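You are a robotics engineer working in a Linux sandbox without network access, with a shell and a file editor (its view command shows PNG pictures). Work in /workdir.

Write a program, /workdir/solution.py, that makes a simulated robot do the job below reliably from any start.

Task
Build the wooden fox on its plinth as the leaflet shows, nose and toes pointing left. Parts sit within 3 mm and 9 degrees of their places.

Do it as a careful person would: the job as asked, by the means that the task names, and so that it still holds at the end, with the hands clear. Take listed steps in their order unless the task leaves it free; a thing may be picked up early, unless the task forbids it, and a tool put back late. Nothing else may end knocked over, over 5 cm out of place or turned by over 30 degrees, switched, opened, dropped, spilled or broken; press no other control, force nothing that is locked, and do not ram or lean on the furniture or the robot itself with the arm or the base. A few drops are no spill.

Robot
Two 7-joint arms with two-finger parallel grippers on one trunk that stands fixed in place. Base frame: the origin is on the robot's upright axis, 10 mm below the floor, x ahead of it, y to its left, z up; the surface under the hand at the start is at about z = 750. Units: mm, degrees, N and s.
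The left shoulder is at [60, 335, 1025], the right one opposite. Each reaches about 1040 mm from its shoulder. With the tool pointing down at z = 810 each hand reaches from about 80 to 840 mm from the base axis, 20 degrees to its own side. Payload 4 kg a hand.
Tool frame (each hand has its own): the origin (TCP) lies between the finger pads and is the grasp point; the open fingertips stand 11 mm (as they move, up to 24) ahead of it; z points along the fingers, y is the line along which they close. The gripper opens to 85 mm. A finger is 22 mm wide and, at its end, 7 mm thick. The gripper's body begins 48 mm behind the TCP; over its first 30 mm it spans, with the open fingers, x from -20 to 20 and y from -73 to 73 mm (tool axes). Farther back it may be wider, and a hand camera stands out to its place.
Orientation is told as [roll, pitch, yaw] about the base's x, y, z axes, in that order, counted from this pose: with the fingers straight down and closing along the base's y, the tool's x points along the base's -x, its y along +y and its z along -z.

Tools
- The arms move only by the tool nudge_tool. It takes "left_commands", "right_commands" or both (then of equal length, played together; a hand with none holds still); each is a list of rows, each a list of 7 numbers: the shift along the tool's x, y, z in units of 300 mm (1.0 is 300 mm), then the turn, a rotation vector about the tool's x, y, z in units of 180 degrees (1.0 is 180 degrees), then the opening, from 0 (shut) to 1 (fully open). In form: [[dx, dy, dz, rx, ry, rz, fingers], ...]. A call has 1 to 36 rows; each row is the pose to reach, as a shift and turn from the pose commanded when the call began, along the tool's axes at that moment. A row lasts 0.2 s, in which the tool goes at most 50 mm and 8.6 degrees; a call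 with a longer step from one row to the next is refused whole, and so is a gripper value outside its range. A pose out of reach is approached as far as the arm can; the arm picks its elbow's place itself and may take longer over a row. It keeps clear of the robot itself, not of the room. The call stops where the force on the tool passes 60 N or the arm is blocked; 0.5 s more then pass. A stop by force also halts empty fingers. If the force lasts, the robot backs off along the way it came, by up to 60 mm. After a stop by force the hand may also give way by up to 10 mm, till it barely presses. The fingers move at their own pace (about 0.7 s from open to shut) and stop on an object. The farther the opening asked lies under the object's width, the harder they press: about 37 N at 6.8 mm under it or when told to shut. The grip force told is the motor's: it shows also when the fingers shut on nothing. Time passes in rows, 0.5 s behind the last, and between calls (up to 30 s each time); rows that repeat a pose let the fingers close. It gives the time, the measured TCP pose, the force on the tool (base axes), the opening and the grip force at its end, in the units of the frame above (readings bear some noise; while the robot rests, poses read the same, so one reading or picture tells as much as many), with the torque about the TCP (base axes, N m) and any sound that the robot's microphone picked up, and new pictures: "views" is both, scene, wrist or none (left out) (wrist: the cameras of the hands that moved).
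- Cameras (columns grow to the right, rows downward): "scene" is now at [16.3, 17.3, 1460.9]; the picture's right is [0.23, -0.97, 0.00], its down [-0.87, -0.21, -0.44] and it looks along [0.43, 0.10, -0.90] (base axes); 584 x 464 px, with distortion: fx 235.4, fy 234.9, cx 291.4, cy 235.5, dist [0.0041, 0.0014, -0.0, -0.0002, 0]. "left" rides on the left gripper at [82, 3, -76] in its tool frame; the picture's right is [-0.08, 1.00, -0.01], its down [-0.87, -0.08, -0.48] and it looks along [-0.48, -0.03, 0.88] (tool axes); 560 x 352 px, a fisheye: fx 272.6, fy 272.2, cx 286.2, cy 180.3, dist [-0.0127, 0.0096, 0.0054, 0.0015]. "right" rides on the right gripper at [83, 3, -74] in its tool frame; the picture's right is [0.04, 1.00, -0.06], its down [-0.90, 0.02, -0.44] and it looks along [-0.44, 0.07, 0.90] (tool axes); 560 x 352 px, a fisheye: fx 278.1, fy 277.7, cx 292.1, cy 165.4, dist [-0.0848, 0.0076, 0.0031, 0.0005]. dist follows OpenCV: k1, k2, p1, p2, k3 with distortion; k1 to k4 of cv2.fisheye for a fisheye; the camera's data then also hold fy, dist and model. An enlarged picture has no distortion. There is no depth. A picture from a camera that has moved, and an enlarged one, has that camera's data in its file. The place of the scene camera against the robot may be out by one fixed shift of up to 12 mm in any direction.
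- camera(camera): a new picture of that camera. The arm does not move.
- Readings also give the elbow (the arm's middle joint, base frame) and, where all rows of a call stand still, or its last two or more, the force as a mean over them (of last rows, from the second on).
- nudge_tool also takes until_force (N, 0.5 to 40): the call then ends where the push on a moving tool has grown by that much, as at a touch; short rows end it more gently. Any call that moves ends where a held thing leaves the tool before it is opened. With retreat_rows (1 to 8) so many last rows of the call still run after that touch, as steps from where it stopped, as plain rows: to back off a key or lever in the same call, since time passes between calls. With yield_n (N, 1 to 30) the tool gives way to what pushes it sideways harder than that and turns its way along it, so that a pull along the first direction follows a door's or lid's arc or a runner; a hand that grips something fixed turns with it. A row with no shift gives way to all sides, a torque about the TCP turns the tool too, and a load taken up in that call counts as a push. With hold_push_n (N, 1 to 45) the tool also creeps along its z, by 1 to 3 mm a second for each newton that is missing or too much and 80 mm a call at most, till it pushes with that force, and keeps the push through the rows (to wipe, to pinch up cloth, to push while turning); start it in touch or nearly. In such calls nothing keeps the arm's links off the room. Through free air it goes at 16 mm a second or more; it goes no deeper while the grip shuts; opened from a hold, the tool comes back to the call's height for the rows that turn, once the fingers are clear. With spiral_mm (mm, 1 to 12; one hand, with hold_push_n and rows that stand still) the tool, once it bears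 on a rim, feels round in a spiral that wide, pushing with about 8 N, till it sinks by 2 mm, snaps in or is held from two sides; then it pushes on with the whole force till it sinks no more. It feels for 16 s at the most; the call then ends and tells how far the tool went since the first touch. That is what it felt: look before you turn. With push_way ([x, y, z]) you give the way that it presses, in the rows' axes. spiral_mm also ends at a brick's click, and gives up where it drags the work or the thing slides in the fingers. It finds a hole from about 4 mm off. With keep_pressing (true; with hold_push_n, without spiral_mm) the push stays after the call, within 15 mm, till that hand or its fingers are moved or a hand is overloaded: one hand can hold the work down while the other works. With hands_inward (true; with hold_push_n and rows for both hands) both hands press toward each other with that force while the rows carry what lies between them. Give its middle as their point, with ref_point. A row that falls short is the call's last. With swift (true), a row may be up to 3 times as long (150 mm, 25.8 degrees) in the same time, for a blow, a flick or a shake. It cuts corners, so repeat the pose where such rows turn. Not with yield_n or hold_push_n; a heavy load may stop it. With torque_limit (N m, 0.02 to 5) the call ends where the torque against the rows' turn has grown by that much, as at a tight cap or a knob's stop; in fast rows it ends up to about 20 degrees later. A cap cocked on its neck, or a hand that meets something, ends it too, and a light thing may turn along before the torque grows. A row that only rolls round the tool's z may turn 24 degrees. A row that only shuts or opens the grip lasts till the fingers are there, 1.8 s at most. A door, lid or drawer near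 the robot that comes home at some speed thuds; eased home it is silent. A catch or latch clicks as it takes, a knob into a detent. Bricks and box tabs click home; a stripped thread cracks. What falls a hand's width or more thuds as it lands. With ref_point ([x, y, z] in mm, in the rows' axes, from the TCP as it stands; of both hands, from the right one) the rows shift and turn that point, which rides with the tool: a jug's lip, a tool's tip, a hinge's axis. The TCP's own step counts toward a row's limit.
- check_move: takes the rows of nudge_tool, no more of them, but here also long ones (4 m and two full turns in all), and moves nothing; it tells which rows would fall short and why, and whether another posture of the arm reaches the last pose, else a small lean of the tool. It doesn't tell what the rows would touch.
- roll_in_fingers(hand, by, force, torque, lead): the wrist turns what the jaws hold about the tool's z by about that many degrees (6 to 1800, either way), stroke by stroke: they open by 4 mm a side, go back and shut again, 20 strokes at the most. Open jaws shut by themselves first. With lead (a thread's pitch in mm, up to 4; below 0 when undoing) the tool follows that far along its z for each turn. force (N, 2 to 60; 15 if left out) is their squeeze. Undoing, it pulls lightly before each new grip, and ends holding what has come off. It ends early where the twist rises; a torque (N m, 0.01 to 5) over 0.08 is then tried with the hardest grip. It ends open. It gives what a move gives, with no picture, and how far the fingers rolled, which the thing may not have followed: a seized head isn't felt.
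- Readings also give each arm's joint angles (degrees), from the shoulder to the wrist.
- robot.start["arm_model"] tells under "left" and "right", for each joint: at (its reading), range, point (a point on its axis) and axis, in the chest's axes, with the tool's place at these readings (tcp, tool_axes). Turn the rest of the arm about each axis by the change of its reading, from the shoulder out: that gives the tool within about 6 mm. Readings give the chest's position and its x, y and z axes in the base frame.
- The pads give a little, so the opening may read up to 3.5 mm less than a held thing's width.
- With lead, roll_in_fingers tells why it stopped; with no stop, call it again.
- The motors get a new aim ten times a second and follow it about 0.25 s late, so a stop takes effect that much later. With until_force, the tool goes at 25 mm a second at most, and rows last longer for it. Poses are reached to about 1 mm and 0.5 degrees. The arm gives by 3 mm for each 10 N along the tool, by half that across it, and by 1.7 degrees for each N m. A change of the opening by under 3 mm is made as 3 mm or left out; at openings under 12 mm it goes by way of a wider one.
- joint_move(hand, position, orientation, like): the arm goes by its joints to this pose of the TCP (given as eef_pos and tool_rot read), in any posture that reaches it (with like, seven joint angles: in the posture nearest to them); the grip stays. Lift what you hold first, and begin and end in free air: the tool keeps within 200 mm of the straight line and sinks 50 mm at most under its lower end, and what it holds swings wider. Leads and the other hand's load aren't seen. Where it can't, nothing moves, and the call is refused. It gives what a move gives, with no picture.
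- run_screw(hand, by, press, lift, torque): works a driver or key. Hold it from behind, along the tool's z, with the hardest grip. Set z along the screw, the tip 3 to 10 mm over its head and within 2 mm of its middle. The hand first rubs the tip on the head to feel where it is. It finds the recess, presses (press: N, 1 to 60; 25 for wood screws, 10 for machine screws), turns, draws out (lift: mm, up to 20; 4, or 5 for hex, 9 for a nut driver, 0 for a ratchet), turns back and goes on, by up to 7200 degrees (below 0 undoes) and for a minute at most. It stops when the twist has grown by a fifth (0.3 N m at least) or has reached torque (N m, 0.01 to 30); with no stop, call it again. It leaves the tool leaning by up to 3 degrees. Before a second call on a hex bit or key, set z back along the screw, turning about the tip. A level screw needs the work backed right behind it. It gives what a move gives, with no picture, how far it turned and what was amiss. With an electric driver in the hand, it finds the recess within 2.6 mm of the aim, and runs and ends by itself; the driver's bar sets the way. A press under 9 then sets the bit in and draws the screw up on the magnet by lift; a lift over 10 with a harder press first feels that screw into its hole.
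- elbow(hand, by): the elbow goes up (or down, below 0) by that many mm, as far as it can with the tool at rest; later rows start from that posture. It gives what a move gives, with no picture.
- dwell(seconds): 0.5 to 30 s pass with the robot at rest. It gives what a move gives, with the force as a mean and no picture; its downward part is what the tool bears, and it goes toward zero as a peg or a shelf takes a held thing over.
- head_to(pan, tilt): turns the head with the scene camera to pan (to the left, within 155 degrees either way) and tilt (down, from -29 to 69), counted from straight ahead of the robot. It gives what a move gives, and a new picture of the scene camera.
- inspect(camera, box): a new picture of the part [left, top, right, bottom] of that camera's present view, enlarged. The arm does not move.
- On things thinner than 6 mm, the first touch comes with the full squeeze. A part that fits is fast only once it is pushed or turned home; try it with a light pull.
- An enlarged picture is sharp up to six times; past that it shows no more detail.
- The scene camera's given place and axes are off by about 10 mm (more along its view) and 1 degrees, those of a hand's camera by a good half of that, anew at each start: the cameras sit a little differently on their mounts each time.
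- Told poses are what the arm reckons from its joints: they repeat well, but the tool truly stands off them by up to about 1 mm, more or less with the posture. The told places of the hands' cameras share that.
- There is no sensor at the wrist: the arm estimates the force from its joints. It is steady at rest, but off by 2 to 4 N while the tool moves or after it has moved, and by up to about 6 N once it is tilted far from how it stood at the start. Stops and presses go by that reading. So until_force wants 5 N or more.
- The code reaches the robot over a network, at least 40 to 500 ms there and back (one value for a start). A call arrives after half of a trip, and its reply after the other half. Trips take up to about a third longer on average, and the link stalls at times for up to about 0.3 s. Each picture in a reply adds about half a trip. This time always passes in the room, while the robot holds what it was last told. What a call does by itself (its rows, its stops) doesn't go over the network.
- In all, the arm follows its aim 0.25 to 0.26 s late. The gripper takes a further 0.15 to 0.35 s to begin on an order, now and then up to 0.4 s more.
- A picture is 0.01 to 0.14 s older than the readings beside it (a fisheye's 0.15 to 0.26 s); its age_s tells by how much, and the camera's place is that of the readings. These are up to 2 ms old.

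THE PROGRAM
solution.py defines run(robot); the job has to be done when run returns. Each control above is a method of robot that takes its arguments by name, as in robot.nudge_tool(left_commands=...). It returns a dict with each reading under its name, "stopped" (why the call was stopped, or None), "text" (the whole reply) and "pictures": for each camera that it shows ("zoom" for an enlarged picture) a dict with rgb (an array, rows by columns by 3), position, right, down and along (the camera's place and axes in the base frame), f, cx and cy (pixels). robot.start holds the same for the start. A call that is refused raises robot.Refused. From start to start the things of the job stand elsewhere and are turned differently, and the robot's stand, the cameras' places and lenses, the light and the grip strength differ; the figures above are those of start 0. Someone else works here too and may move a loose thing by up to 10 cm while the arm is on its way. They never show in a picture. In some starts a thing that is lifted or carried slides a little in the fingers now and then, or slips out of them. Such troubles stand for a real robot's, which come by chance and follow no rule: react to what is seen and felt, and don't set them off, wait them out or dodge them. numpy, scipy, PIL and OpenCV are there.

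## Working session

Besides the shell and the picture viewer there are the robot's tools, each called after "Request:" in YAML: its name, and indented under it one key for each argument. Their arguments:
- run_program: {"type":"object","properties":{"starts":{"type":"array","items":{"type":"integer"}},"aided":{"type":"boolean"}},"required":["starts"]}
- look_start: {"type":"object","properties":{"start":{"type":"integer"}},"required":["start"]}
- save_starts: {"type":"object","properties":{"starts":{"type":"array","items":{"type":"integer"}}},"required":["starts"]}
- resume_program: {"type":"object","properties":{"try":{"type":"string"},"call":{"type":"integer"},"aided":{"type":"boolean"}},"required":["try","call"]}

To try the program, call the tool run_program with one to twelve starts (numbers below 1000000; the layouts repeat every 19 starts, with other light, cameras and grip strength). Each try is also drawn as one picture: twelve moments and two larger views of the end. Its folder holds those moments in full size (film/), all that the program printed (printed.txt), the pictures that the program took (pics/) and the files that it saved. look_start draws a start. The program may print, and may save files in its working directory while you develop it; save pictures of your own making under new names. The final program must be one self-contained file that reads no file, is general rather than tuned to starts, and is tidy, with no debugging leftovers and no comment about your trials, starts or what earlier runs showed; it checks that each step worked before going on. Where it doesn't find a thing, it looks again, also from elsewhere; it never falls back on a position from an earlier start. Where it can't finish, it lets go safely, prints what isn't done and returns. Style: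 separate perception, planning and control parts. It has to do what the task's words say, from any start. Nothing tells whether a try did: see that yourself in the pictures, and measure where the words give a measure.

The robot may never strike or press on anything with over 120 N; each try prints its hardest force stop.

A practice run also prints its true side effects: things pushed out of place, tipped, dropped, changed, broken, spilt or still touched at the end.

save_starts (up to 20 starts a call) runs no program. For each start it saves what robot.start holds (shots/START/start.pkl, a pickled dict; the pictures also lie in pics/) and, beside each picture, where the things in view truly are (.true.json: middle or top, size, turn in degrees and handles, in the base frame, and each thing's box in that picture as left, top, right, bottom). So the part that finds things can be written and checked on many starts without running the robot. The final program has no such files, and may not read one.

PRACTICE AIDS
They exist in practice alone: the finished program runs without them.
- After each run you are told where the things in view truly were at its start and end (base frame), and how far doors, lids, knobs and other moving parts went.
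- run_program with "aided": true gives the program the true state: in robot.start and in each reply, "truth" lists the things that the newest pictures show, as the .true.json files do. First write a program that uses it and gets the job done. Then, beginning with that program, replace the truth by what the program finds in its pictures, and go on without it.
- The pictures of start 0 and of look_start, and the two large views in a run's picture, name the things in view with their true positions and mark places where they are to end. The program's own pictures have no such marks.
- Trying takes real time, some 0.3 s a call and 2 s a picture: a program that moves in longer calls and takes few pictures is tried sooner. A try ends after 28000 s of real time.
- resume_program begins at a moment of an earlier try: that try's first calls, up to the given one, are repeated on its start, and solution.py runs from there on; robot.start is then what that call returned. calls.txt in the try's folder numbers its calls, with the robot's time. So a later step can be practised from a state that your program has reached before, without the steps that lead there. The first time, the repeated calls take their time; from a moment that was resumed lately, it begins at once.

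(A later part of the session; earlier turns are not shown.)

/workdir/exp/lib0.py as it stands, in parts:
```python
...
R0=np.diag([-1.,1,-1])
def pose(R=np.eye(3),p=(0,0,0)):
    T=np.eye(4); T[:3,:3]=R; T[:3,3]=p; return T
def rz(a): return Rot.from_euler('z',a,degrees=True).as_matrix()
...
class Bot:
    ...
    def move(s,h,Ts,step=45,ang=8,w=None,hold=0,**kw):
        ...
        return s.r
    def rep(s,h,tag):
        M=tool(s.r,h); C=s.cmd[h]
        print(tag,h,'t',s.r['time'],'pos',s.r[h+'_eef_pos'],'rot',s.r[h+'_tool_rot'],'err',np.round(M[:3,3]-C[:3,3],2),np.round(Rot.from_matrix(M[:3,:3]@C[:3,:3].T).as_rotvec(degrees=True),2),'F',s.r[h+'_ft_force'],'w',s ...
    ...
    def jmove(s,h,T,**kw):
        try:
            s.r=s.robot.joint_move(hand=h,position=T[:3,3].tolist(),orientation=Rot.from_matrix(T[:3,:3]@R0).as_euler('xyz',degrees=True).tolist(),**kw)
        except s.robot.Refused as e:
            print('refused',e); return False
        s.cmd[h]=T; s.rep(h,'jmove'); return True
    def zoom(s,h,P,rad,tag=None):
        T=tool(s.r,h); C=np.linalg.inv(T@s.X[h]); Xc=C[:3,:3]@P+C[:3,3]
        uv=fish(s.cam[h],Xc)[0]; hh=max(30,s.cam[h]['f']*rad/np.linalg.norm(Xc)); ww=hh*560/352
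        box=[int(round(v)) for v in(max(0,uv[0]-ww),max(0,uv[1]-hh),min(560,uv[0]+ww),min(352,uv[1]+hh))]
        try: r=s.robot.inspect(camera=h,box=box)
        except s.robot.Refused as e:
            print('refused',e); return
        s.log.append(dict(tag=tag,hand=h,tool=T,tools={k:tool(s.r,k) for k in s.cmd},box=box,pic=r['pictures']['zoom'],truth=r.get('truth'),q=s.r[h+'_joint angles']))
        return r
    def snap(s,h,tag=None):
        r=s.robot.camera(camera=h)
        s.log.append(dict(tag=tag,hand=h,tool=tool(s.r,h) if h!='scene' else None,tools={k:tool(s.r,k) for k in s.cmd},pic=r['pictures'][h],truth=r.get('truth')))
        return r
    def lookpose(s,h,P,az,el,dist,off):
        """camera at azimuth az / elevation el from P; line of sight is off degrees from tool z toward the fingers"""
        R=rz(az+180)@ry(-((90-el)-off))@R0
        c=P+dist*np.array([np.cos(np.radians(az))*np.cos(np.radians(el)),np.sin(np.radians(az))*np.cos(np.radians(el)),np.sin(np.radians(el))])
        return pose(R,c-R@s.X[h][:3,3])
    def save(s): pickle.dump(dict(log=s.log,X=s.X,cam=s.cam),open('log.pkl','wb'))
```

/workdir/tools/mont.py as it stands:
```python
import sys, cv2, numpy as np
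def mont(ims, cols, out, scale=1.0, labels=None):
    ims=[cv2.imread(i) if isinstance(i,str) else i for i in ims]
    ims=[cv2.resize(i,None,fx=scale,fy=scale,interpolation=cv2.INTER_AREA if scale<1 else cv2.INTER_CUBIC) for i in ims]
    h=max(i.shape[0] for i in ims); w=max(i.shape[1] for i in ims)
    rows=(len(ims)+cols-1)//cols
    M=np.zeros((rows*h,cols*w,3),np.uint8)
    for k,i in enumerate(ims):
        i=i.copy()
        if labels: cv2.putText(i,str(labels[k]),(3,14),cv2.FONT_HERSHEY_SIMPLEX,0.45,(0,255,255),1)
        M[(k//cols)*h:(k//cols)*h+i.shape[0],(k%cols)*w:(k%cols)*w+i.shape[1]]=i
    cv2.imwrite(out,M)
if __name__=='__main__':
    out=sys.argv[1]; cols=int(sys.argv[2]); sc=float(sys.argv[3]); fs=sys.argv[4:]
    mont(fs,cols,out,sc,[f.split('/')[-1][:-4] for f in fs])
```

```bash
cd /workdir; D=$(ls -d runs/* | tail -1); ls $D $D/pics | head -70 | tr '\n' ' '; cut -c1-1500 $D/printed.txt; python3 tools/mont.py tmp/a.png 4 0.8 $(ls $D/pics/*.png | tail -n +4)
```

```text
runs/005_start6: calls.txt film film.png log.pkl pics printed.txt solution.py  runs/005_start6/pics: 000_left.json 000_left.png 000_right.json 000_right.png 000_scene.json 000_scene.png 006_zoom.json 006_zoom.png 007_left.json 007_left.png 010_zoom.json 010_zoom.png 012_zoom.json 012_zoom.png 014_zoom.json 014_zoom.png 017_zoom.json 017_zoom.png 019_zoom.json 019_zoom.png 021_zoom.json 021_zoom.png 027_zoom.json 027_zoom.png 028_left.json 028_left.png 029_right.json 029_right.png 030_scene.json 030_scene.png 031_scene.json 031_scene.png 032_scene.json 032_scene.png 16
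move right t 1.2 pos [399.1, -400.3, 1049.2] rot [0.2, -0.2, 0.0] err [-0.9 -0.3 -0.8] [ 0.2 -0.2  0. ] F [0.2, 1.6, 0.1] w 85.3 0.1 q [-72.0, 28.4, -88.9, 98.2, 28.5, 82.0, 159.1] stop None
{'stopped': None, 'text': 'every row is in reach', 'every row is in reach': '', 'truth': [{'name': 'black paw', 'centre': [409.0, 319.0, 758.0], 'size': [26.0, 16.0, 32.0], 'yaw': -69.0, 'tilt': 0, 'foot_top_z': [742.0, 774.0]}, {'name': 'black paw', 'centre': [426.0, 19.0, 758.0], 'size': [26.0, 16.0, 32.0], 'yaw': -121.0, 'tilt': 0, 'foot_top_z': [742.0, 774.0]}, {'name': 'black paw', 'centre': [390.0, 21.0, 758.0], 'size': [26.0, 16.0, 32.0], 'yaw': 78.0, 'tilt': 0, 'foot_top_z': [742.0, 774.0]}, {'name': 'black paw', 'centre': [416.0, -215.0, 758.0], 'size': [26.0, 16.0, 32.0], 'yaw': 98.0, 'tilt': 0, 'foot_top_z': [742.0, 774.0]}, {'name': 'foreleg block', 'centre': [522.0, 147.0, 760.0], 'size': [22.0, 17.0, 36.0], 'yaw': 75.0, 'tilt': 0, 'foot_top_z': [742.0, 778.0]}, {'name': 'foreleg block', 'centre': [371.0, 318.0, 760.0], 'size': [22.0, 17.0, 36.0], 'yaw': -75.0, 'tilt': 0, 'foot_top_z': [742.0, 778.0]}, {'name': 'thigh block', 'centre': [568.0, -287.0, 760.0], 'size': [31.0, 17.0, 36.0], 'yaw': -80.0, 'tilt': 0, 'foot_top_z': [742.0, 778.0]}, {'name': 'thigh block', 'centre': [391.0, -59.0, 760.0], 'size': [31.0, 17.0, 36.0], 'yaw': 45.0, 'tilt': 0, 'foot_top_z': [742.0, 778.0]}, {'name': 'chest block', 'centre': [373.0, 154.0, 758.0], 'size': [70.0, 54.0, 32.0], 'yaw': -128.0, 'tilt': 0, 'foot_top_z': [742.0, 774.0]}, {'name': 'haunch block', 'centre': [641.0, 196.0, 758.0], 'size': [63.0, 54.0, 32.0], 'yaw': 97.0, 'tilt': 0, 'foot_top_z': [742.0, 774.0]}, {'name
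{'stopped': None, 'text': 'left hand would fall short: row 1 (row 1: joint 6, 7 at its end (1 is at the shoulder); short by 12.0 mm and 10.0 degrees; another posture of the arm reaches the last pose)', 'left hand would fall short': 'row 1 (row 1: joint 6, 7 at its end (1 is at the shoulder); short by 12.0 mm and 10.0 degrees; another posture of the arm reaches the last pose)', 'truth': [{'name': 'black paw', 'centre': [409.0, 319.0, 758.0], 'size': [26.0, 16.0, 32.0], 'yaw': -69.0, 'tilt': 0, 'foot_top_z': [742.0, 774.0]}, {'name': 'black paw', 'centre': [426.0, 19.0, 758.0], 'size': [26.0, 16.0, 32.0], 'yaw': -121.0, 'tilt': 0, 'foot_top_z': [742.0, 774.0]}, {'name': 'black paw', 'centre': [390.0, 21.0, 758.0], 'size': [26.0, 16.0, 32.0], 'yaw': 78.0, 'tilt': 0, 'foot_top_z': [742.0, 774.0]}, {'name': 'black paw', 'centre': [416.0, -215.0, 758.0], 'size': [26.0, 16.0, 32.0], 'yaw': 98.0, 'tilt': 0, 'foot_top_z': [742.0, 774.0]}, {'name': 'foreleg block', 'centre': [522.0, 147.0, 760.0], 'size': [22.0, 17.0, 36.0], 'yaw': 75.0, 'tilt': 0, 'foot_top_z': [742.0, 778.0]}, {'name': 'foreleg block', 'centre': [371.0, 318.0, 760.0], 'size': [22.0, 17.0, 36.0], 'yaw': -75.0, 'tilt': 0, 'foot_top_z': [742.0, 778.0]}, {'name': 'thigh block', 'centre': [568.0, -287.0, 760.0], 'size': [31.0, 17.0, 36.0], 'yaw': -80.0, 'tilt': 0, 'foot_top_z': [742.0, 778.0]}, {'name': 'thigh block', 'centre': [391.0, -59.0, 760.0], 'size': [31.0, 17.0, 36.0], 'yaw': 45.0, 'tilt': 0, 'foot_top_z': [742.0
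{'stopped': None, 'text': 'left hand would fall short: row 1 (row 1: joint 4 at its end (1 is at the shoulder); short by 190.0 mm and 0.0 degrees; no clear posture reaches the last pose from here)', 'left hand would fall short': 'row 1 (row 1: joint 4 at its end (1 is at the shoulder); short by 190.0 mm and 0.0 degrees; no clear posture reaches the last pose from here)', 'truth': [{'name': 'black paw', 'centre': [409.0, 319.0, 758.0], 'size': [26.0, 16.0, 32.0], 'yaw': -69.0, 'tilt': 0, 'foot_top_z': [742.0, 774.0]}, {'name': 'black paw', 'centre': [426.0, 19.0, 758.0], 'size': [26.0, 16.0, 32.0], 'yaw': -121.0, 'tilt': 0, 'foot_top_z': [742.0, 774.0]}, {'name': 'black paw', 'centre': [390.0, 21.0, 758.0], 'size': [26.0, 16.0, 32.0], 'yaw': 78.0, 'tilt': 0, 'foot_top_z': [742.0, 774.0]}, {'name': 'black paw', 'centre': [416.0, -215.0, 758.0], 'size': [26.0, 16.0, 32.0], 'yaw': 98.0, 'tilt': 0, 'foot_top_z': [742.0, 774.0]}, {'name': 'foreleg block', 'centre': [522.0, 147.0, 760.0], 'size': [22.0, 17.0, 36.0], 'yaw': 75.0, 'tilt': 0, 'foot_top_z': [742.0, 778.0]}, {'name': 'foreleg block', 'centre': [371.0, 318.0, 760.0], 'size': [22.0, 17.0, 36.0], 'yaw': -75.0, 'tilt': 0, 'foot_top_z': [742.0, 778.0]}, {'name': 'thigh block', 'centre': [568.0, -287.0, 760.0], 'size': [31.0, 17.0, 36.0], 'yaw': -80.0, 'tilt': 0, 'foot_top_z': [742.0, 778.0]}, {'name': 'thigh block', 'centre': [391.0, -59.0, 760.0], 'size': [31.0, 17.0, 36.0], 'yaw': 45.0, 'tilt': 0, 'foot_top_z': [742.0, 778.
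move left t 3.0 pos [506.2, 143.4, 858.8] rot [-0.1, 0.0, 0.1] err [0.5  0.77 0.1 ] [-0.1 -0.   0.1] F [1.6, 1.8, 0.0] w 85.3 0.1 q [5.3, 38.4, -27.4, 93.9, 20.9, 52.8, 139.5] stop None
time: 3.0
left_eef_pos: [506.2, 143.4, 858.8]
left_tool_rot: [-0.1, 0.0, 0.1]
left_ft_force: [1.6, 1.8, 0.0]
left_torque: [-0.4, 0.18, -0.01]
left_width: 85.3
left_gripper_force: 0.1
left_joint angles: [5.3, 38.4, -27.4, 93.9, 20.9, 52.8, 139.5]
left_elbow: [318.0, 312.0, 1355.9]
right_eef_pos: [399.5, -400.2, 1049.5]
right_tool_rot: [0.1, -0.1, 0.0]
right_ft_force: [0.5, 1.6, -0.3]
right_torque: [-0.25, 0.07, -0.01]
right_width: 85.3
right_gripper_force: 0.1
right_joint angles: [-71.6, 28.3, -88.6, 98.0, 28.6, 82.2, 159.0]
right_elbow: [110.2, -518.3, 1398.2]
left joints allow a turn about the tool's z of: [70.0, -360.0]
chest position: [-0.1, 0.0, 1024.9]
chest axes: [[1.0, 0.0, 0.0], [0.0, 1.0, 0.0], [0.0, 0.0, 1.0]]
head pan, tilt: [-3.8, 58.0]
['stopped', 'text', 'time', 'left_eef_pos', 'left_tool_rot', 'left_ft_force', 'left_torque', 'left_width', 'left_gripper_force', 'left_joint angles', 'left_elbow', 'right_eef_pos', 'right_tool_rot', 'right_ft_force', 'right_torque', 'right_width', 'right_gripper_force', 'right_joint angles', 'right_elbow', "left joints allow a turn about the tool's z of", 'chest position', 'chest axes', 'head pan, tilt', 'truth', 'pictures']
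1.6810815334320068
{'stopped': None, 'text': '3.93 times; it has an f, cx and cy of its own', '3.93 times; it has an f, cx and cy of its own': '', 'truth': [{'name': 'black paw', 'centre': [409.0, 319.0, 758.0], 'size': [26.0, 16.0, 32.0], 'yaw': -69.0, 'tilt': 0, 'foot_top_z': [742.0, 774.0]}, {'name': 'black paw', 'centre': [426.0, 19.0, 758.0], 'size': [26.0, 16.0, 32.0], 'yaw': -121.0, 'tilt': 0, 'foot_top_z': [742.0, 774.0]}, {'name': 'black paw', 'centre': [390.0, 21.0, 758.0], 'size': [26.0, 16.0, 32.0], 'yaw': 78.0, 'tilt': 0, 'foot_top_z': [742.0, 774.0]}, {'name': 'black paw', 'centre': [416.0, -215.0, 758.0], 'size': [26.0, 16.0, 32.0], 'yaw': 98.0, 'tilt': 0, 'foot_top_z': [742.0, 774.0]}, {'name': 'foreleg block', 'centre': [522.0, 147.0, 760.0], 'size': [22.0, 17.0, 36.0], 'yaw': 75.0, 'tilt': 0, 'foot_top_z': [742.0, 778.0]}, {'name': 'foreleg block', 'centre': [371.0, 318.0, 760.0], 'size': [22.0, 17.0, 36.0], 'yaw': -75.0, 'tilt': 0, 'foot_top_z': [742.0, 778.0]}, {'name': 'thigh block', 'centre': [568.0, -287.0, 760.0], 'size': [31.0, 17.0, 36.0], 'yaw': -80.0, 'tilt': 0, 'foot_top_z': [742.0, 778.0]}, {'name': 'thigh block', 'centre': [391.0, -59.0, 760.0], 'size': [31.0, 17.0, 36.0], 'yaw': 45.0, 'tilt': 0, 'foot_top_z': [742.0, 778.0]}, {'name': 'chest block', 'centre': [373.0, 154.0, 758.0], 'size': [70.0, 54.0, 32.0], 'yaw': -128.0, 'tilt': 0, 'foot_top_z': [742.0, 774.0]}, {'name': 'haunch block', 'centre': [641.0, 196.0, 758.0], 'size': [63.0, 54.0, 32.0], 'yaw': 97.0, 
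2.294631242752075
{'stopped': None, 'text': 'taken', 'taken': '', 'truth': [{'name': 'black paw', 'centre': [409.0, 319.0, 758.0], 'size': [26.0, 16.0, 32.0], 'yaw': -69.0, 'tilt': 0, 'foot_top_z': [742.0, 774.0]}, {'name': 'black paw', 'centre': [426.0, 19.0, 758.0], 'size': [26.0, 16.0, 32.0], 'yaw': -121.0, 'tilt': 0, 'foot_top_z': [742.0, 774.0]}, {'name': 'black paw', 'centre': [390.0, 21.0, 758.0], 'size': [26.0, 16.0, 32.0], 'yaw': 78.0, 'tilt': 0, 'foot_top_z': [742.0, 774.0]}, {'name': 'black paw', 'centre': [416.0, -215.0, 758.0], 'size': [26.0, 16.0, 32.0], 'yaw': 98.0, 'tilt': 0, 'foot_top_z': [742.0, 774.0]}, {'name': 'foreleg block', 'centre': [522.0, 147.0, 760.0], 'size': [22.0, 17.0, 36.0], 'yaw': 75.0, 'tilt': 0, 'foot_top_z': [742.0, 778.0]}, {'name': 'foreleg block', 'centre': [371.0, 318.0, 760.0], 'size': [22.0, 17.0, 36.0], 'yaw': -75.0, 'tilt': 0, 'foot_top_z': [742.0, 778.0]}, {'name': 'thigh block', 'centre': [568.0, -287.0, 760.0], 'size': [31.0, 17.0, 36.0], 'yaw': -80.0, 'tilt': 0, 'foot_top_z': [742.0, 778.0]}, {'name': 'thigh block', 'centre': [391.0, -59.0, 760.0], 'size': [31.0, 17.0, 36.0], 'yaw': 45.0, 'tilt': 0, 'foot_top_z': [742.0, 778.0]}, {'name': 'chest block', 'centre': [373.0, 154.0, 758.0], 'size': [70.0, 54.0, 32.0], 'yaw': -128.0, 'tilt': 0, 'foot_top_z': [742.0, 774.0]}, {'name': 'haunch block', 'centre': [641.0, 196.0, 758.0], 'size': [63.0, 54.0, 32.0], 'yaw': 97.0, 'tilt': 0, 'foot_top_z': [742.0, 774.0]}, {'name': 'back block', 'centre': [685.
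2.783200263977051
move left t 5.2 pos [513.8, 132.5, 858.6] rot [0.0, 0.2, 45.3] err [ 0.24  0.12 -0.1 ] [-0.14  0.14  0.3 ] F [0.3, 1.3, 1.3] w 85.3 0.1 q [13.3, 37.6, -15.9, 91.7, 12.0, 52.4, 101.3] stop None
4.106601238250732
move left t 7.3 pos [526.1, 131.0, 858.6] rot [0.1, -0.2, 90.3] err [-0.27  0.3  -0.1 ] [0.2 0.1 0.3] F [0.5, 0.3, -0.9] w 85.3 0.0 q [21.3, 37.8, -2.8, 89.5, 2.3, 53.0, 64.8] stop None
5.315172433853149
move left t 9.3 pos [536.6, 138.6, 859.1] rot [0.1, -0.1, 135.4] err [-0.02  0.04  0.4 ] [-0.    0.14  0.4 ] F [1.0, 0.0, -0.4] w 85.3 0.2 q [26.8, 38.3, 8.4, 88.2, -6.5, 54.0, 28.2] stop None
6.5160112380981445
move left t 11.5 pos [537.9, 151.5, 859.2] rot [0.0, -0.1, 180.0] err [-0.4   0.13  0.5 ] [ 0.   0.1 -0. ] F [1.1, 1.1, 1.3] w 85.3 0.1 q [33.2, 38.8, 21.1, 89.4, -16.1, 54.9, -7.0] stop None
7.829039573669434
move left t 13.5 pos [530.2, 161.5, 859.0] rot [0.0, 0.4, -135.0] err [-0.24 -0.12  0.3 ] [ 0.28 -0.28  0.  ] F [1.3, 0.3, 0.0] w 85.3 0.1 q [39.8, 39.3, 32.5, 92.3, -24.1, 55.3, -44.4] stop None
8.97043514251709
move left t 15.5 pos [517.1, 163.3, 859.3] rot [0.1, 0.2, -90.0] err [-0.53  0.    0.6 ] [ 0.2 -0.1 -0. ] F [0.8, 0.6, -1.0] w 85.3 0.1 q [47.6, 41.2, 45.0, 95.1, -33.1, 57.8, -81.5] stop None
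10.119237899780273
move left t 17.1 pos [517.4, 163.4, 859.3] rot [0.0, 0.2, -90.1] err [-0.23  0.1   0.6 ] [ 0.2 -0.  -0.1] F [0.5, 0.9, -0.7] w 85.3 0.1 q [47.5, 41.2, 44.9, 95.1, -33.1, 57.8, -81.3] stop None
move left t 18.6 pos [517.4, 163.4, 859.3] rot [0.0, 0.2, -90.1] err [-0.23  0.1   0.6 ] [ 0.2 -0.  -0.1] F [0.6, 1.0, -1.1] w 85.3 0.0 q [47.5, 41.2, 44.9, 95.1, -33.1, 57.8, -81.3] stop None
jmove left t 29.7 pos [554.0, -64.0, 870.7] rot [0.2, 0.2, 0.1] err [ 0.3   0.37 -0.32] [0.2 0.2 0.1] F [1.1, 0.6, 0.0] w 85.3 0.0 q [24.9, 57.6, -36.3, 54.6, 31.0, 76.2, 125.2] stop None
[{'name': 'black paw', 'centre': [409.0, 319.0, 758.0], 'size': [26.0, 16.0, 32.0], 'yaw': -69.0, 'tilt': 0, 'foot_top_z': [742.0, 774.0]}, {'name': 'black paw', 'centre': [426.0, 19.0, 758.0], 'size': [26.0, 16.0, 32.0], 'yaw': -121.0, 'tilt': 0, 'foot_top_z': [742.0, 774.0]}, {'name': 'black paw', 'centre': [390.0, 21.0, 758.0], 'size': [26.0, 16.0, 32.0], 'yaw': 78.0, 'tilt': 0, 'foot_top_z': [742.0, 774.0]}, {'name': 'black paw', 'centre': [416.0, -215.0, 758.0], 'size': [26.0, 16.0, 32.0], 'yaw': 98.0, 'tilt': 0, 'foot_top_z': [742.0, 774.0]}, {'name': 'foreleg block', 'centre': [522.0, 147.0, 760.0], 'size': [22.0, 17.0, 36.0], 'yaw': 75.0, 'tilt': 0, 'foot_top_z': [742.0, 778.0]}, {'name': 'foreleg block', 'centre': [371.0, 318.0, 760.0], 'size': [22.0, 17.0, 36.0], 'yaw': -75.0, 'tilt': 0, 'foot_top_z': [742.0, 778.0]}, {'name': 'thigh block', 'centre': [568.0, -287.0, 760.0], 'size': [31.0, 17.0, 36.0], 'yaw': -80.0, 'tilt': 0, 'foot_top_z': [742.0, 778.0]}, {'name': 'thigh block', 'centre': [391.0, -59.0, 760.0], 'size': [31.0, 17.0, 36.0], 'yaw': 45.0, 'tilt': 0, 'foot_top_z': [742.0, 778.0]}, {'name': 'chest block', 'centre': [373.0, 154.0, 758.0], 'size': [70.0, 54.0, 32.0], 'yaw':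 -128.0, 'tilt': 0, 'foot_top_z': [742.0, 774.0]}, {'name': 'haunch block', 'centre': [641.0, 196.0, 758.0], 'size': [63.0, 54.0, 32.0], 'yaw': 97.0, 'tilt': 0, 'foot_top_z': [742.0, 774.0]}, {'name': 'back block', 'centre': [685.0, -76.0, 751.0], 'size': [68.0, 46.0, 19.0], 'yaw': -105
[{'name': 'black paw', 'centre': [409.0, 319.0, 758.0], 'size': [26.0, 16.0, 32.0], 'yaw': -69.0, 'tilt': 0, 'foot_top_z': [742.0, 774.0]}, {'name': 'black paw', 'centre': [426.0, 19.0, 758.0], 'size': [26.0, 16.0, 32.0], 'yaw': -121.0, 'tilt': 0, 'foot_top_z': [742.0, 774.0]}, {'name': 'black paw', 'centre': [390.0, 21.0, 758.0], 'size': [26.0, 16.0, 32.0], 'yaw': 78.0, 'tilt': 0, 'foot_top_z': [742.0, 774.0]}, {'name': 'black paw', 'centre': [416.0, -215.0, 758.0], 'size': [26.0, 16.0, 32.0], 'yaw': 98.0, 'tilt': 0, 'foot_top_z': [742.0, 774.0]}, {'name': 'foreleg block', 'centre': [522.0, 147.0, 760.0], 'size': [22.0, 17.0, 36.0], 'yaw': 75.0, 'tilt': 0, 'foot_top_z': [742.0, 778.0]}, {'name': 'foreleg block', 'centre': [371.0, 318.0, 760.0], 'size': [22.0, 17.0, 36.0], 'yaw': -75.0, 'tilt': 0, 'foot_top_z': [742.0, 778.0]}, {'name': 'thigh block', 'centre': [568.0, -287.0, 760.0], 'size': [31.0, 17.0, 36.0], 'yaw': -80.0, 'tilt': 0, 'foot_top_z': [742.0, 778.0]}, {'name': 'thigh block', 'centre': [391.0, -59.0, 760.0], 'size': [31.0, 17.0, 36.0], 'yaw': 45.0, 'tilt': 0, 'foot_top_z': [742.0, 778.0]}, {'name': 'chest block', 'centre': [373.0, 154.0, 758.0], 'size': [70.0, 54.0, 32.0], 'yaw': -128.0, 'tilt': 0, 'foot_top_z': [742.0, 774.0]}, {'name': 'haunch block', 'centre': [641.0, 196.0, 758.0], 'size': [63.0, 54.0, 32.0], 'yaw': 97.0, 'tilt': 0, 'foot_top_z': [742.0, 774.0]}, {'name': 'back block', 'centre': [685.0, -76.0, 751.0], 'size': [68.0, 46.0, 19.0], 'yaw': -105
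[{'name': 'black paw', 'centre': [409.0, 319.0, 758.0], 'size': [26.0, 16.0, 32.0], 'yaw': -69.0, 'tilt': 0, 'foot_top_z': [742.0, 774.0]}, {'name': 'black paw', 'centre': [426.0, 19.0, 758.0], 'size': [26.0, 16.0, 32.0], 'yaw': -121.0, 'tilt': 0, 'foot_top_z': [742.0, 774.0]}, {'name': 'black paw', 'centre': [390.0, 21.0, 758.0], 'size': [26.0, 16.0, 32.0], 'yaw': 78.0, 'tilt': 0, 'foot_top_z': [742.0, 774.0]}, {'name': 'black paw', 'centre': [416.0, -215.0, 758.0], 'size': [26.0, 16.0, 32.0], 'yaw': 98.0, 'tilt': 0, 'foot_top_z': [742.0, 774.0]}, {'name': 'foreleg block', 'centre': [522.0, 147.0, 760.0], 'size': [22.0, 17.0, 36.0], 'yaw': 75.0, 'tilt': 0, 'foot_top_z': [742.0, 778.0]}, {'name': 'foreleg block', 'centre': [371.0, 318.0, 760.0], 'size': [22.0, 17.0, 36.0], 'yaw': -75.0, 'tilt': 0, 'foot_top_z': [742.0, 778.0]}, {'name': 'thigh block', 'centre': [568.0, -287.0, 760.0], 'size': [31.0, 17.0, 36.0], 'yaw': -80.0, 'tilt': 0, 'foot_top_z': [742.0, 778.0]}, {'name': 'thigh block', 'centre': [391.0, -59.0, 760.0], 'size': [31.0, 17.0, 36.0], 'yaw': 45.0, 'tilt': 0, 'foot_top_z': [742.0, 778.0]}, {'name': 'chest block', 'centre': [373.0, 154.0, 758.0], 'size': [70.0, 54.0, 32.0], 'yaw': -128.0, 'tilt': 0, 'foot_top_z': [742.0, 774.0]}, {'name': 'haunch block', 'centre': [641.0, 196.0, 758.0], 'size': [63.0, 54.0, 32.0], 'yaw': 97.0, 'tilt': 0, 'foot_top_z': [742.0, 774.0]}, {'name': 'back block', 'centre': [685.0, -76.0, 751.0], 'size': [68.0, 46.0, 19.0], 'yaw': -105
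time: 31.8
left_eef_pos: [554.0, -64.0, 870.8]
left_tool_rot: [0.2, 0.2, 0.2]
left_ft_force: [1.2, 0.8, -0.1]
left_torque: [-0.23, 0.1, 0.03]
left_width: 85.3
left_gripper_force: 0.0
left_joint angles: [24.9, 57.5, -36.3, 54.6, 31.0, 76.2, 125.1]
left_elbow: [383.0, 188.0, 1254.1]
right_eef_pos: [399.5, -400.2, 1049.6]
right_tool_rot: [0.0, -0.1, 0.0]
right_ft_force: [-0.1, 1.8, 0.3]
right_torque: [-0.29, 0.01, 0.02]
right_width: 85.3
right_gripper_force: 0.1
right_joint angles: [-71.6, 28.3, -88.6, 98.0, 28.6, 82.2, 158.9]
right_elbow: [110.2, -518.3, 1398.2]
chest position: [-0.1, 0.0, 1024.9]
chest axes: [[1.0, 0.0, 0.0], [0.0, 1.0, 0.0], [0.0, 0.0, 1.0]]
head pan, tilt: [0.0, 20.0]
```

View /workdir/tmp/a.png

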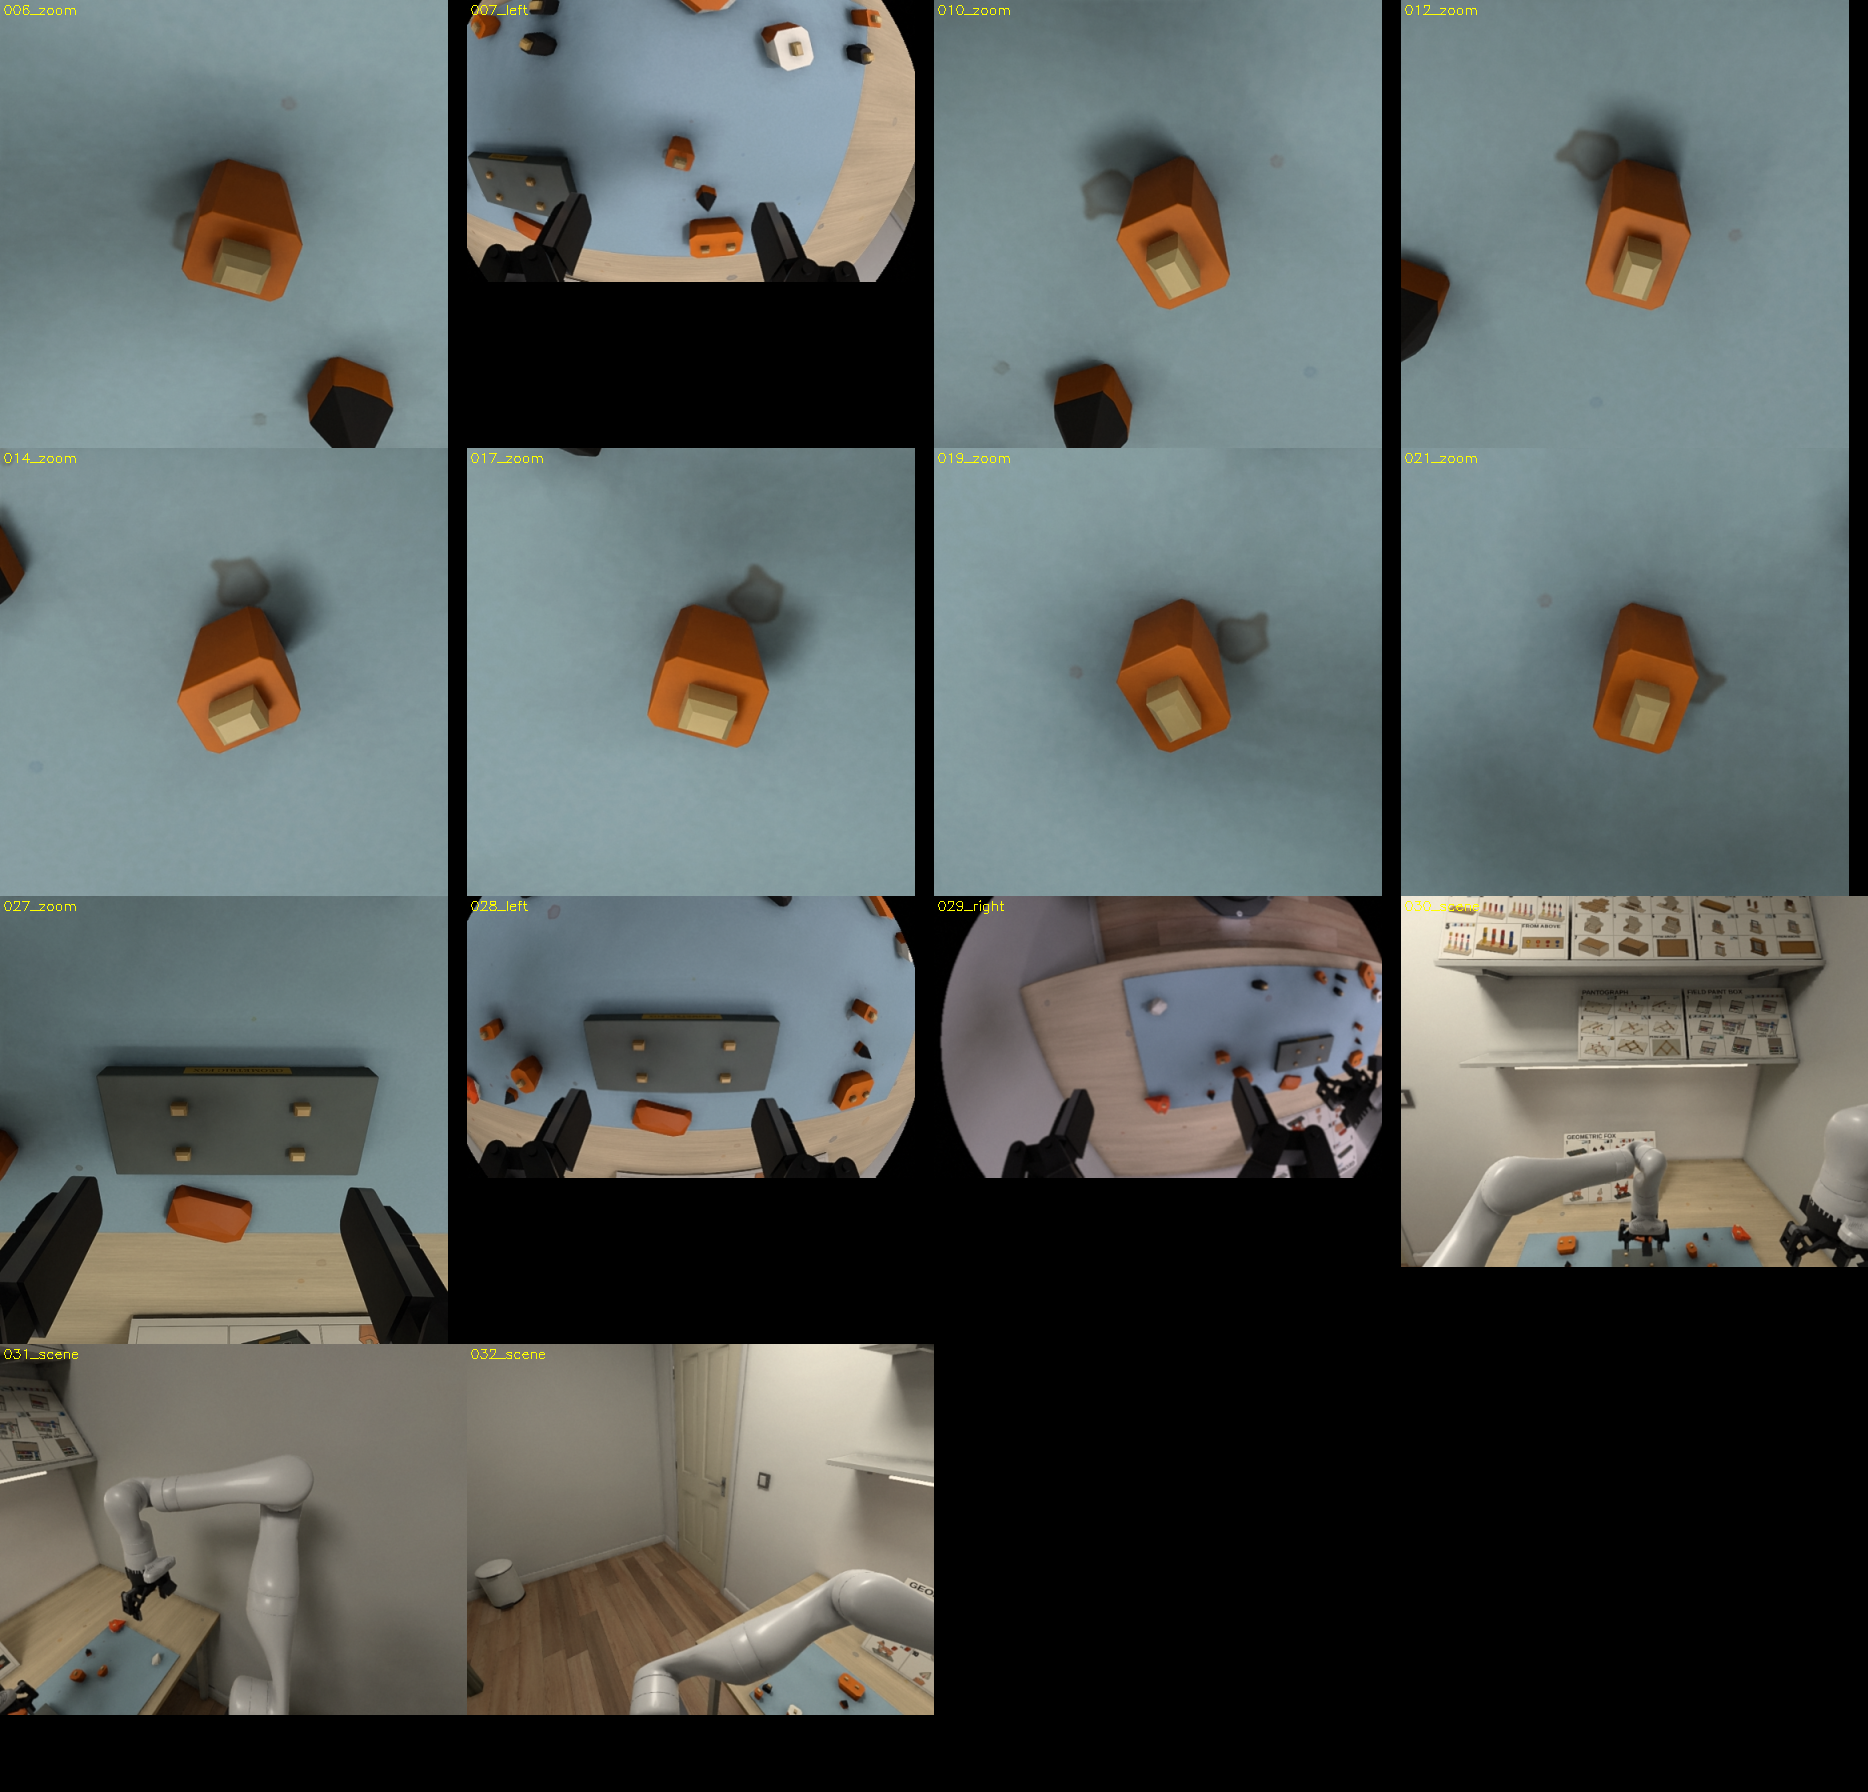

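```bash
cd /workdir; python3 - <<'E'
import pickle,numpy as np,cv2
L=pickle.load(open('runs/005_start6/log.pkl','rb'))
for l in L['log'][:2]: print(l.get('box'),{k:v for k,v in l['pic'].items() if k!='rgb'})
p=L['log'][-1]['pic']
u=cv2.fisheye.undistortPoints(np.array([[[(1156-934)/0.8,(1005-896)/0.8]]]),np.array([[p['f'],0,p['cx']],[0,p['fy'],p['cy']],[0,0,1]]),p['dist'])[0,0]
d=p['right']*u[0]+p['down']*u[1]+p['along']; print(p['position']+d*(752-p['position'][2])/d[2])
E
sed -i 's/ww=hh\*560\/352/ww=hh/; s/^    def rep(s,h,tag):/    quiet=False\n    def rep(s,h,tag):\n        if s.quiet and not s.r["stopped"] and np.linalg.norm(tool(s.r,h)[:3,3]-s.cmd[h][:3,3])<3: return/' exp/lib0.py
cat > exp/e2.py <<'E'
def run(robot):
    b=Bot(robot); b.quiet=True
    tr=robot.start['truth']
    yaw={'left':0.,'right':0.}
    def go(h,p,y,**kw):
        a=yaw[h]; A=b.cmd[h][:3,3]; n=int(max(1,np.ceil(abs(y-a)/90)))
        for i in range(1,n+1): b.move(h,pose(rz(a+(y-a)*i/n)@R0,A+(np.array(p)-A)*i/n),**kw)
        yaw[h]=y
    for h,o,sg,idx,spot in(('left','right',1,[0,5,13,11,8,9],[500.,300]),('right','left',-1,[6,15,12,10,-1],[500.,-330])):
        b.move(o,pose(b.cmd[o][:3,:3],[450,-sg*400,1050]))
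        b.jmove(h,pose(R0,[450,sg*300,1000])); yaw[h]=0
        show=np.array([480.,sg*120,1080])
        side=b.lookpose(o,show,-sg*90,0,200,0); under=b.lookpose(o,show,-sg*90,-50,185,50)
        b.jmove(o,side)
        for i in idx:
            t=tr[i] if i>=0 else dict(name='tip',centre=[431,-397,760],size=[30,30,36],yaw=0,foot_top_z=[742,778])
            c=np.array(t['centre'],float); z0,z1=t['foot_top_z']; w=t['size'][1]
            y=sg*((sg*t['yaw'])%180)
            gz={'fox ear':z0+23,'tip':z0+23,'back block':z0+23}.get(t['name'],z0+34)
            if t['name'] in('foreleg block','thigh block','tail block'): gz=z1+8
            go(h,[c[0],c[1],860],y,w=min(85,w+22))
            b.zoom(h,c,45,(t['name'],'pre'))
            go(h,[c[0],c[1],gz],y,step=20)
            b.move(h,b.cmd[h],w=0); print(t['name'],'width',b.r[h+'_width'],b.r[h+'_gripper_force'],b.r[h+'_ft_force'])
            go(h,[c[0],c[1],900],y)
            b.zoom(h,np.array([c[0],c[1],900-gz+c[2]]),45,(t['name'],'own'))
            rad=max(t['size'])*0.62+8
            for T,tag,ys in((side,'side',[0,45,90,135,180,270]),(under,'under',[270,180,135,90,45,0])):
                b.move(o,T)
                for yy in ys:
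                    go(h,show+[0,0,gz-c[2]],sg*yy); b.zoom(o,show,rad,(t['name'],tag))
            b.snap(o,(t['name'],'full'))
            b.move(o,side)
            go(h,[*spot,900],sg*90); go(h,[*spot,gz+0.5],sg*90,step=20); b.move(h,b.cmd[h],w=85); go(h,[*spot,900],sg*90)
            P=np.array([*spot,c[2]])
            for el,dist,ys in((36,235,[0,45,90,135,180,225,270,315]),(70,175,[270,180,90,0])):
                for yy in ys:
                    T=b.lookpose(h,P,sg*yy+180,el,dist,90-el); go(h,T[:3,3],sg*yy); b.zoom(h,P,rad,(t['name'],'orbit'))
            go(h,[*spot,880],sg*90); go(h,[*spot,gz],sg*90,step=20); b.move(h,b.cmd[h],w=0); go(h,[*spot,900],sg*90)
            go(h,[c[0],c[1],880],y); go(h,[c[0],c[1],gz+0.5],y,step=20); b.move(h,b.cmd[h],w=min(85,w+22)); go(h,[c[0],c[1],880],y)
        go(h,[450,sg*300,1000],0)
    b.save()
E
cat exp/lib0.py exp/e2.py > solution.py
```

```text
[192, 145, 329, 231] {'position': array([422.4, 147.5, 933.1]), 'right': array([-0.0514,  0.9987, -0.0061]), 'down': array([0.8954, 0.0487, 0.4426]), 'along': array([ 0.4423,  0.0173, -0.8967]), 'f': 1125.7, 'cx': 311.9, 'cy': 206.4, 'age_s': 0.2}
None {'position': array([422.2, 147.2, 933.2]), 'right': array([-0.051 ,  0.9987, -0.006 ]), 'down': array([0.8953, 0.0483, 0.4427]), 'along': array([ 0.4425,  0.0172, -0.8966]), 'f': 286.5, 'cx': 268.0, 'cy': 170.4, 'fy': 286.0, 'dist': array([-0.044 , -0.0017, -0.0009,  0.0006]), 'model': 'fisheye', 'age_s': 0.2}
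[ 453.12450657 -419.68878563  752.        ]
```

```bash
cd /workdir; python3 - <<'E'
import pickle,numpy as np,cv2
L=pickle.load(open('runs/005_start6/log.pkl','rb'))
p=L['log'][-1]['pic']
o=[]
for q in [(1156,1005),(1260,985),(1159,1104),(1223,1056)]:
    u=cv2.fisheye.undistortPoints(np.array([[[(q[0]-934)/0.8,(q[1]-896)/0.8]]]),np.array([[p['f'],0,p['cx']],[0,p['fy'],p['cy']],[0,0,1]]),p['dist'])[0,0]
    d=p['right']*u[0]+p['down']*u[1]+p['along']; o.append(p['position']+d*(756-p['position'][2])/d[2]); print(o[-1])
e=np.mean(np.array(o[1:])[:,:2]-[[416,-215],[689,-438],[568,-287]],0); t=o[0][:2]-e; print(e,t)
s=open('exp/e2.py').read().replace('[431,-397,760]',f'[{t[0]:.0f},{t[1]:.0f},760]'); open('exp/e2.py','w').write(s)
E
cat exp/lib0.py exp/e2.py > solution.py
```

```text
[ 451.71739194 -419.45550099  756.        ]
[ 423.07485406 -222.58091315  756.        ]
[ 698.32367625 -438.57537271  756.        ]
[ 573.79186627 -291.87085646  756.        ]
[ 7.39679886 -4.34238077] [ 444.32059308 -415.11312022]
```

Request:
run_program:
  starts: [6]
  aided: true

```text
start 6: the program ran to its end; ended at 1059 s after 788 calls; force stops 0; side effects: none; picture: runs/006_start6/film.png
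truly, at the start (base frame, mm): black paw middle [409.0, 319.0, 758.0], turned -69.0 degrees; black paw middle [426.0, 19.0, 758.0], turned -121.0 degrees; black paw middle [390.0, 21.0, 758.0], turned 78.0 degrees; black paw middle [416.0, -215.0, 758.0], turned 98.0 degrees; foreleg block middle [522.0, 147.0, 760.0], turned 75.0 degrees; foreleg block middle [371.0, 318.0, 760.0], turned -75.0 degrees; thigh block middle [568.0, -287.0, 760.0], turned -80.0 degrees; thigh block middle [391.0, -59.0, 760.0], turned 45.0 degrees; chest block middle [373.0, 154.0, 758.0], turned -128.0 degrees; haunch block middle [641.0, 196.0, 758.0], turned 97.0 degrees; back block middle [685.0, -76.0, 751.0], turned -105.0 degrees; neck block middle [422.0, 229.0, 758.0], turned -157.0 degrees; fox head middle [689.0, -438.0, 760.0], turned 71.0 degrees; fox ear middle [577.0, 177.0, 758.0], turned -22.0 degrees; fox ear middle [680.0, -305.0, 758.0], turned 163.0 degrees; tail block middle [620.0, -237.0, 766.0], turned 113.0 degrees
truly, at the end (base frame, mm): black paw middle [408.0, 322.0, 758.0], turned -69.0 degrees; black paw middle [426.0, 19.0, 758.0], turned -121.0 degrees; black paw middle [390.0, 21.0, 758.0], turned 78.0 degrees; black paw middle [416.0, -215.0, 758.0], turned 98.0 degrees; foreleg block middle [522.0, 147.0, 760.0], turned 75.0 degrees; foreleg block middle [371.0, 317.0, 760.0], turned -75.0 degrees; thigh block middle [567.0, -287.0, 760.0], turned -80.0 degrees; thigh block middle [391.0, -59.0, 760.0], turned 45.0 degrees; chest block middle [372.0, 154.0, 758.0], turned -128.0 degrees; haunch block middle [641.0, 119.0, 758.0], turned 90.0 degrees; back block middle [665.0, -68.0, 751.0], turned -93.0 degrees; neck block middle [421.0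, 229.0, 758.0], turned -157.0 degrees; fox head middle [689.0, -437.0, 760.0], turned 71.0 degrees; fox ear middle [576.0, 178.0, 758.0], turned -22.0 degrees; fox ear middle [680.0, -305.0, 758.0], turned 163.0 degrees; tail block middle [620.0, -238.0, 766.0], turned 113.0 degrees
idth 16.9 36.9 [0.0, -0.3, 2.6]
neck block width 35.6 36.7 [1.2, 0.8, 0.0]
chest block width 52.8 36.7 [1.8, 0.6, -0.7]
move left t 428.1 pos [500.1, 300.0, 783.2] rot [0.2, 0.0, 90.1] err [0.1 0.  6.7] [-0.   0.2  0.1] F [-3.5, -0.5, 18.2] w 48.9 35.7 q [-8.6, 40.8, -18.2, 106.0, 20.0, 36.6, 68.2] stop None
move left t 429.9 pos [500.2, 299.9, 783.3] rot [0.2, 0.1, 90.1] err [ 0.2 -0.1  6.8] [-0.1  0.2  0.1] F [-0.1, 0.7, 0.0] w 85.3 0.0 q [-8.6, 40.8, -18.3, 106.0, 19.9, 36.5, 68.2] stop None
move left t 472.3 pos [372.8, 154.2, 783.7] rot [0.1, 0.2, 52.0] err [-0.2  0.2  7.2] [-0.1  0.2 -0. ] F [1.2, 3.7, 19.8] w 48.4 36.3 q [12.3, 35.4, -22.8, 121.8, 28.1, 27.9, 71.4] stop None
move left t 474.1 pos [373.2, 154.4, 783.6] rot [0.1, 0.2, 52.0] err [0.2 0.4 7.1] [-0.1  0.2 -0. ] F [1.4, 1.2, 0.7] w 76.4 0.0 q [12.4, 35.4, -22.8, 121.8, 28.2, 28.0, 71.4] stop None
haunch block width 0.0 28.6 [1.2, 0.2, 0.7]
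thigh block width 16.9 36.7 [1.6, -0.4, 0.3]
tail block width 32.5 37.3 [0.6, 0.3, 2.0]
fox head width 52.0 36.2 [3.1, 0.6, 1.0]
move right t 820.1 pos [499.4, -329.2, 781.1] rot [0.3, -0.1, -89.9] err [-0.6  0.8  4.6] [-0.1 -0.3  0.1] F [-4.7, -0.4, 12.7] w 50.7 37.2 q [-30.4, 50.3, -48.4, 106.3, 51.1, 47.8, 45.1] stop None
move right t 822.4 pos [499.4, -329.1, 781.1] rot [0.4, -0.1, -89.8] err [-0.6  0.9  4.6] [-0.1 -0.4  0.2] F [-0.9, -0.5, -0.1] w 85.3 0.0 q [-30.4, 50.2, -48.4, 106.4, 51.2, 47.7, 45.1] stop None
back block width 45.2 37.2 [0.9, -0.4, -0.7]
move right t 875.0 pos [685.2, -75.8, 899.8] rot [-0.2, 0.1, -104.9] err [ 0.2  0.2 -0.2] [0.15 0.17 0.1 ] F [-0.7, -0.5, -0.5] w 34.1 0.1 q [11.2, 64.8, -45.9, 34.9, 40.3, 89.4, 39.6] stop stopped in row 3 (right hand): the held thing left the tool; the commanded pose is now the measured one
move right t 957.6 pos [685.2, -76.1, 783.9] rot [0.0, 0.0, -105.1] err [ 0.2 -0.1 18.4] [ 0.   0.  -0.1] F [-6.9, -4.3, 25.5] w 0.0 29.6 q [10.4, 69.9, -38.8, 44.6, 37.6, 74.4, 37.4] stop None
move right t 960.8 pos [684.6, -75.6, 783.9] rot [-0.3, 0.1, -105.1] err [-0.4  0.4 18.4] [ 0.17  0.26 -0.1 ] F [1.2, -0.5, 0.7] w 68.1 0.1 q [10.4, 69.8, -38.7, 44.5, 37.2, 74.6, 37.6] stop None
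tip width 32.8 37.1 [-0.3, -0.3, 5.2]
move right t 971.1 pos [444.1, -414.8, 899.7] rot [0.1, 0.2, 0.1] err [ 0.1  0.2 -0.3] [0.1 0.2 0.1] F [0.4, 0.5, 0.2] w 0.0 25.8 q [-58.3, 46.1, -76.4, 107.4, 48.7, 68.4, 144.7] stop stopped in row 3 (right hand): the held thing left the tool; the commanded pose is now the measured one
```

```bash
cd /workdir; cp runs/006_start6/log.pkl tmp/model6.pkl; cat > tools/show.py <<'E'
import sys,pickle; sys.path.insert(0,'/workdir/tools')
from mont import mont
L=pickle.load(open(sys.argv[1],'rb'))['log']
I=[i for i,l in enumerate(L) if l['tag'] and sys.argv[2] in l['tag'][0] and (len(sys.argv)<6 or l['tag'][1] in sys.argv[5])]
mont([L[i]['pic']['rgb'][...,::-1] for i in I],int(sys.argv[3]),'/workdir/tmp/a.png',float(sys.argv[4]),[f"{i} {L[i]['tag'][1]}" for i in I])
E
python3 tools/show.py tmp/model6.pkl paw 7 0.45; head -3 runs/006_start6/printed.txt
```

```text
move left t 21.1 pos [412.4, 317.6, 785.4] rot [0.3, 0.2, 110.9] err [ 3.4 -1.4  9.4] [-0.29  0.21 -0.1 ] F [2.1, -0.5, 25.2] w 38.5 2.2 q [-16.1, 35.1, -24.2, 122.7, 29.3, 28.1, 38.6] stop None
```

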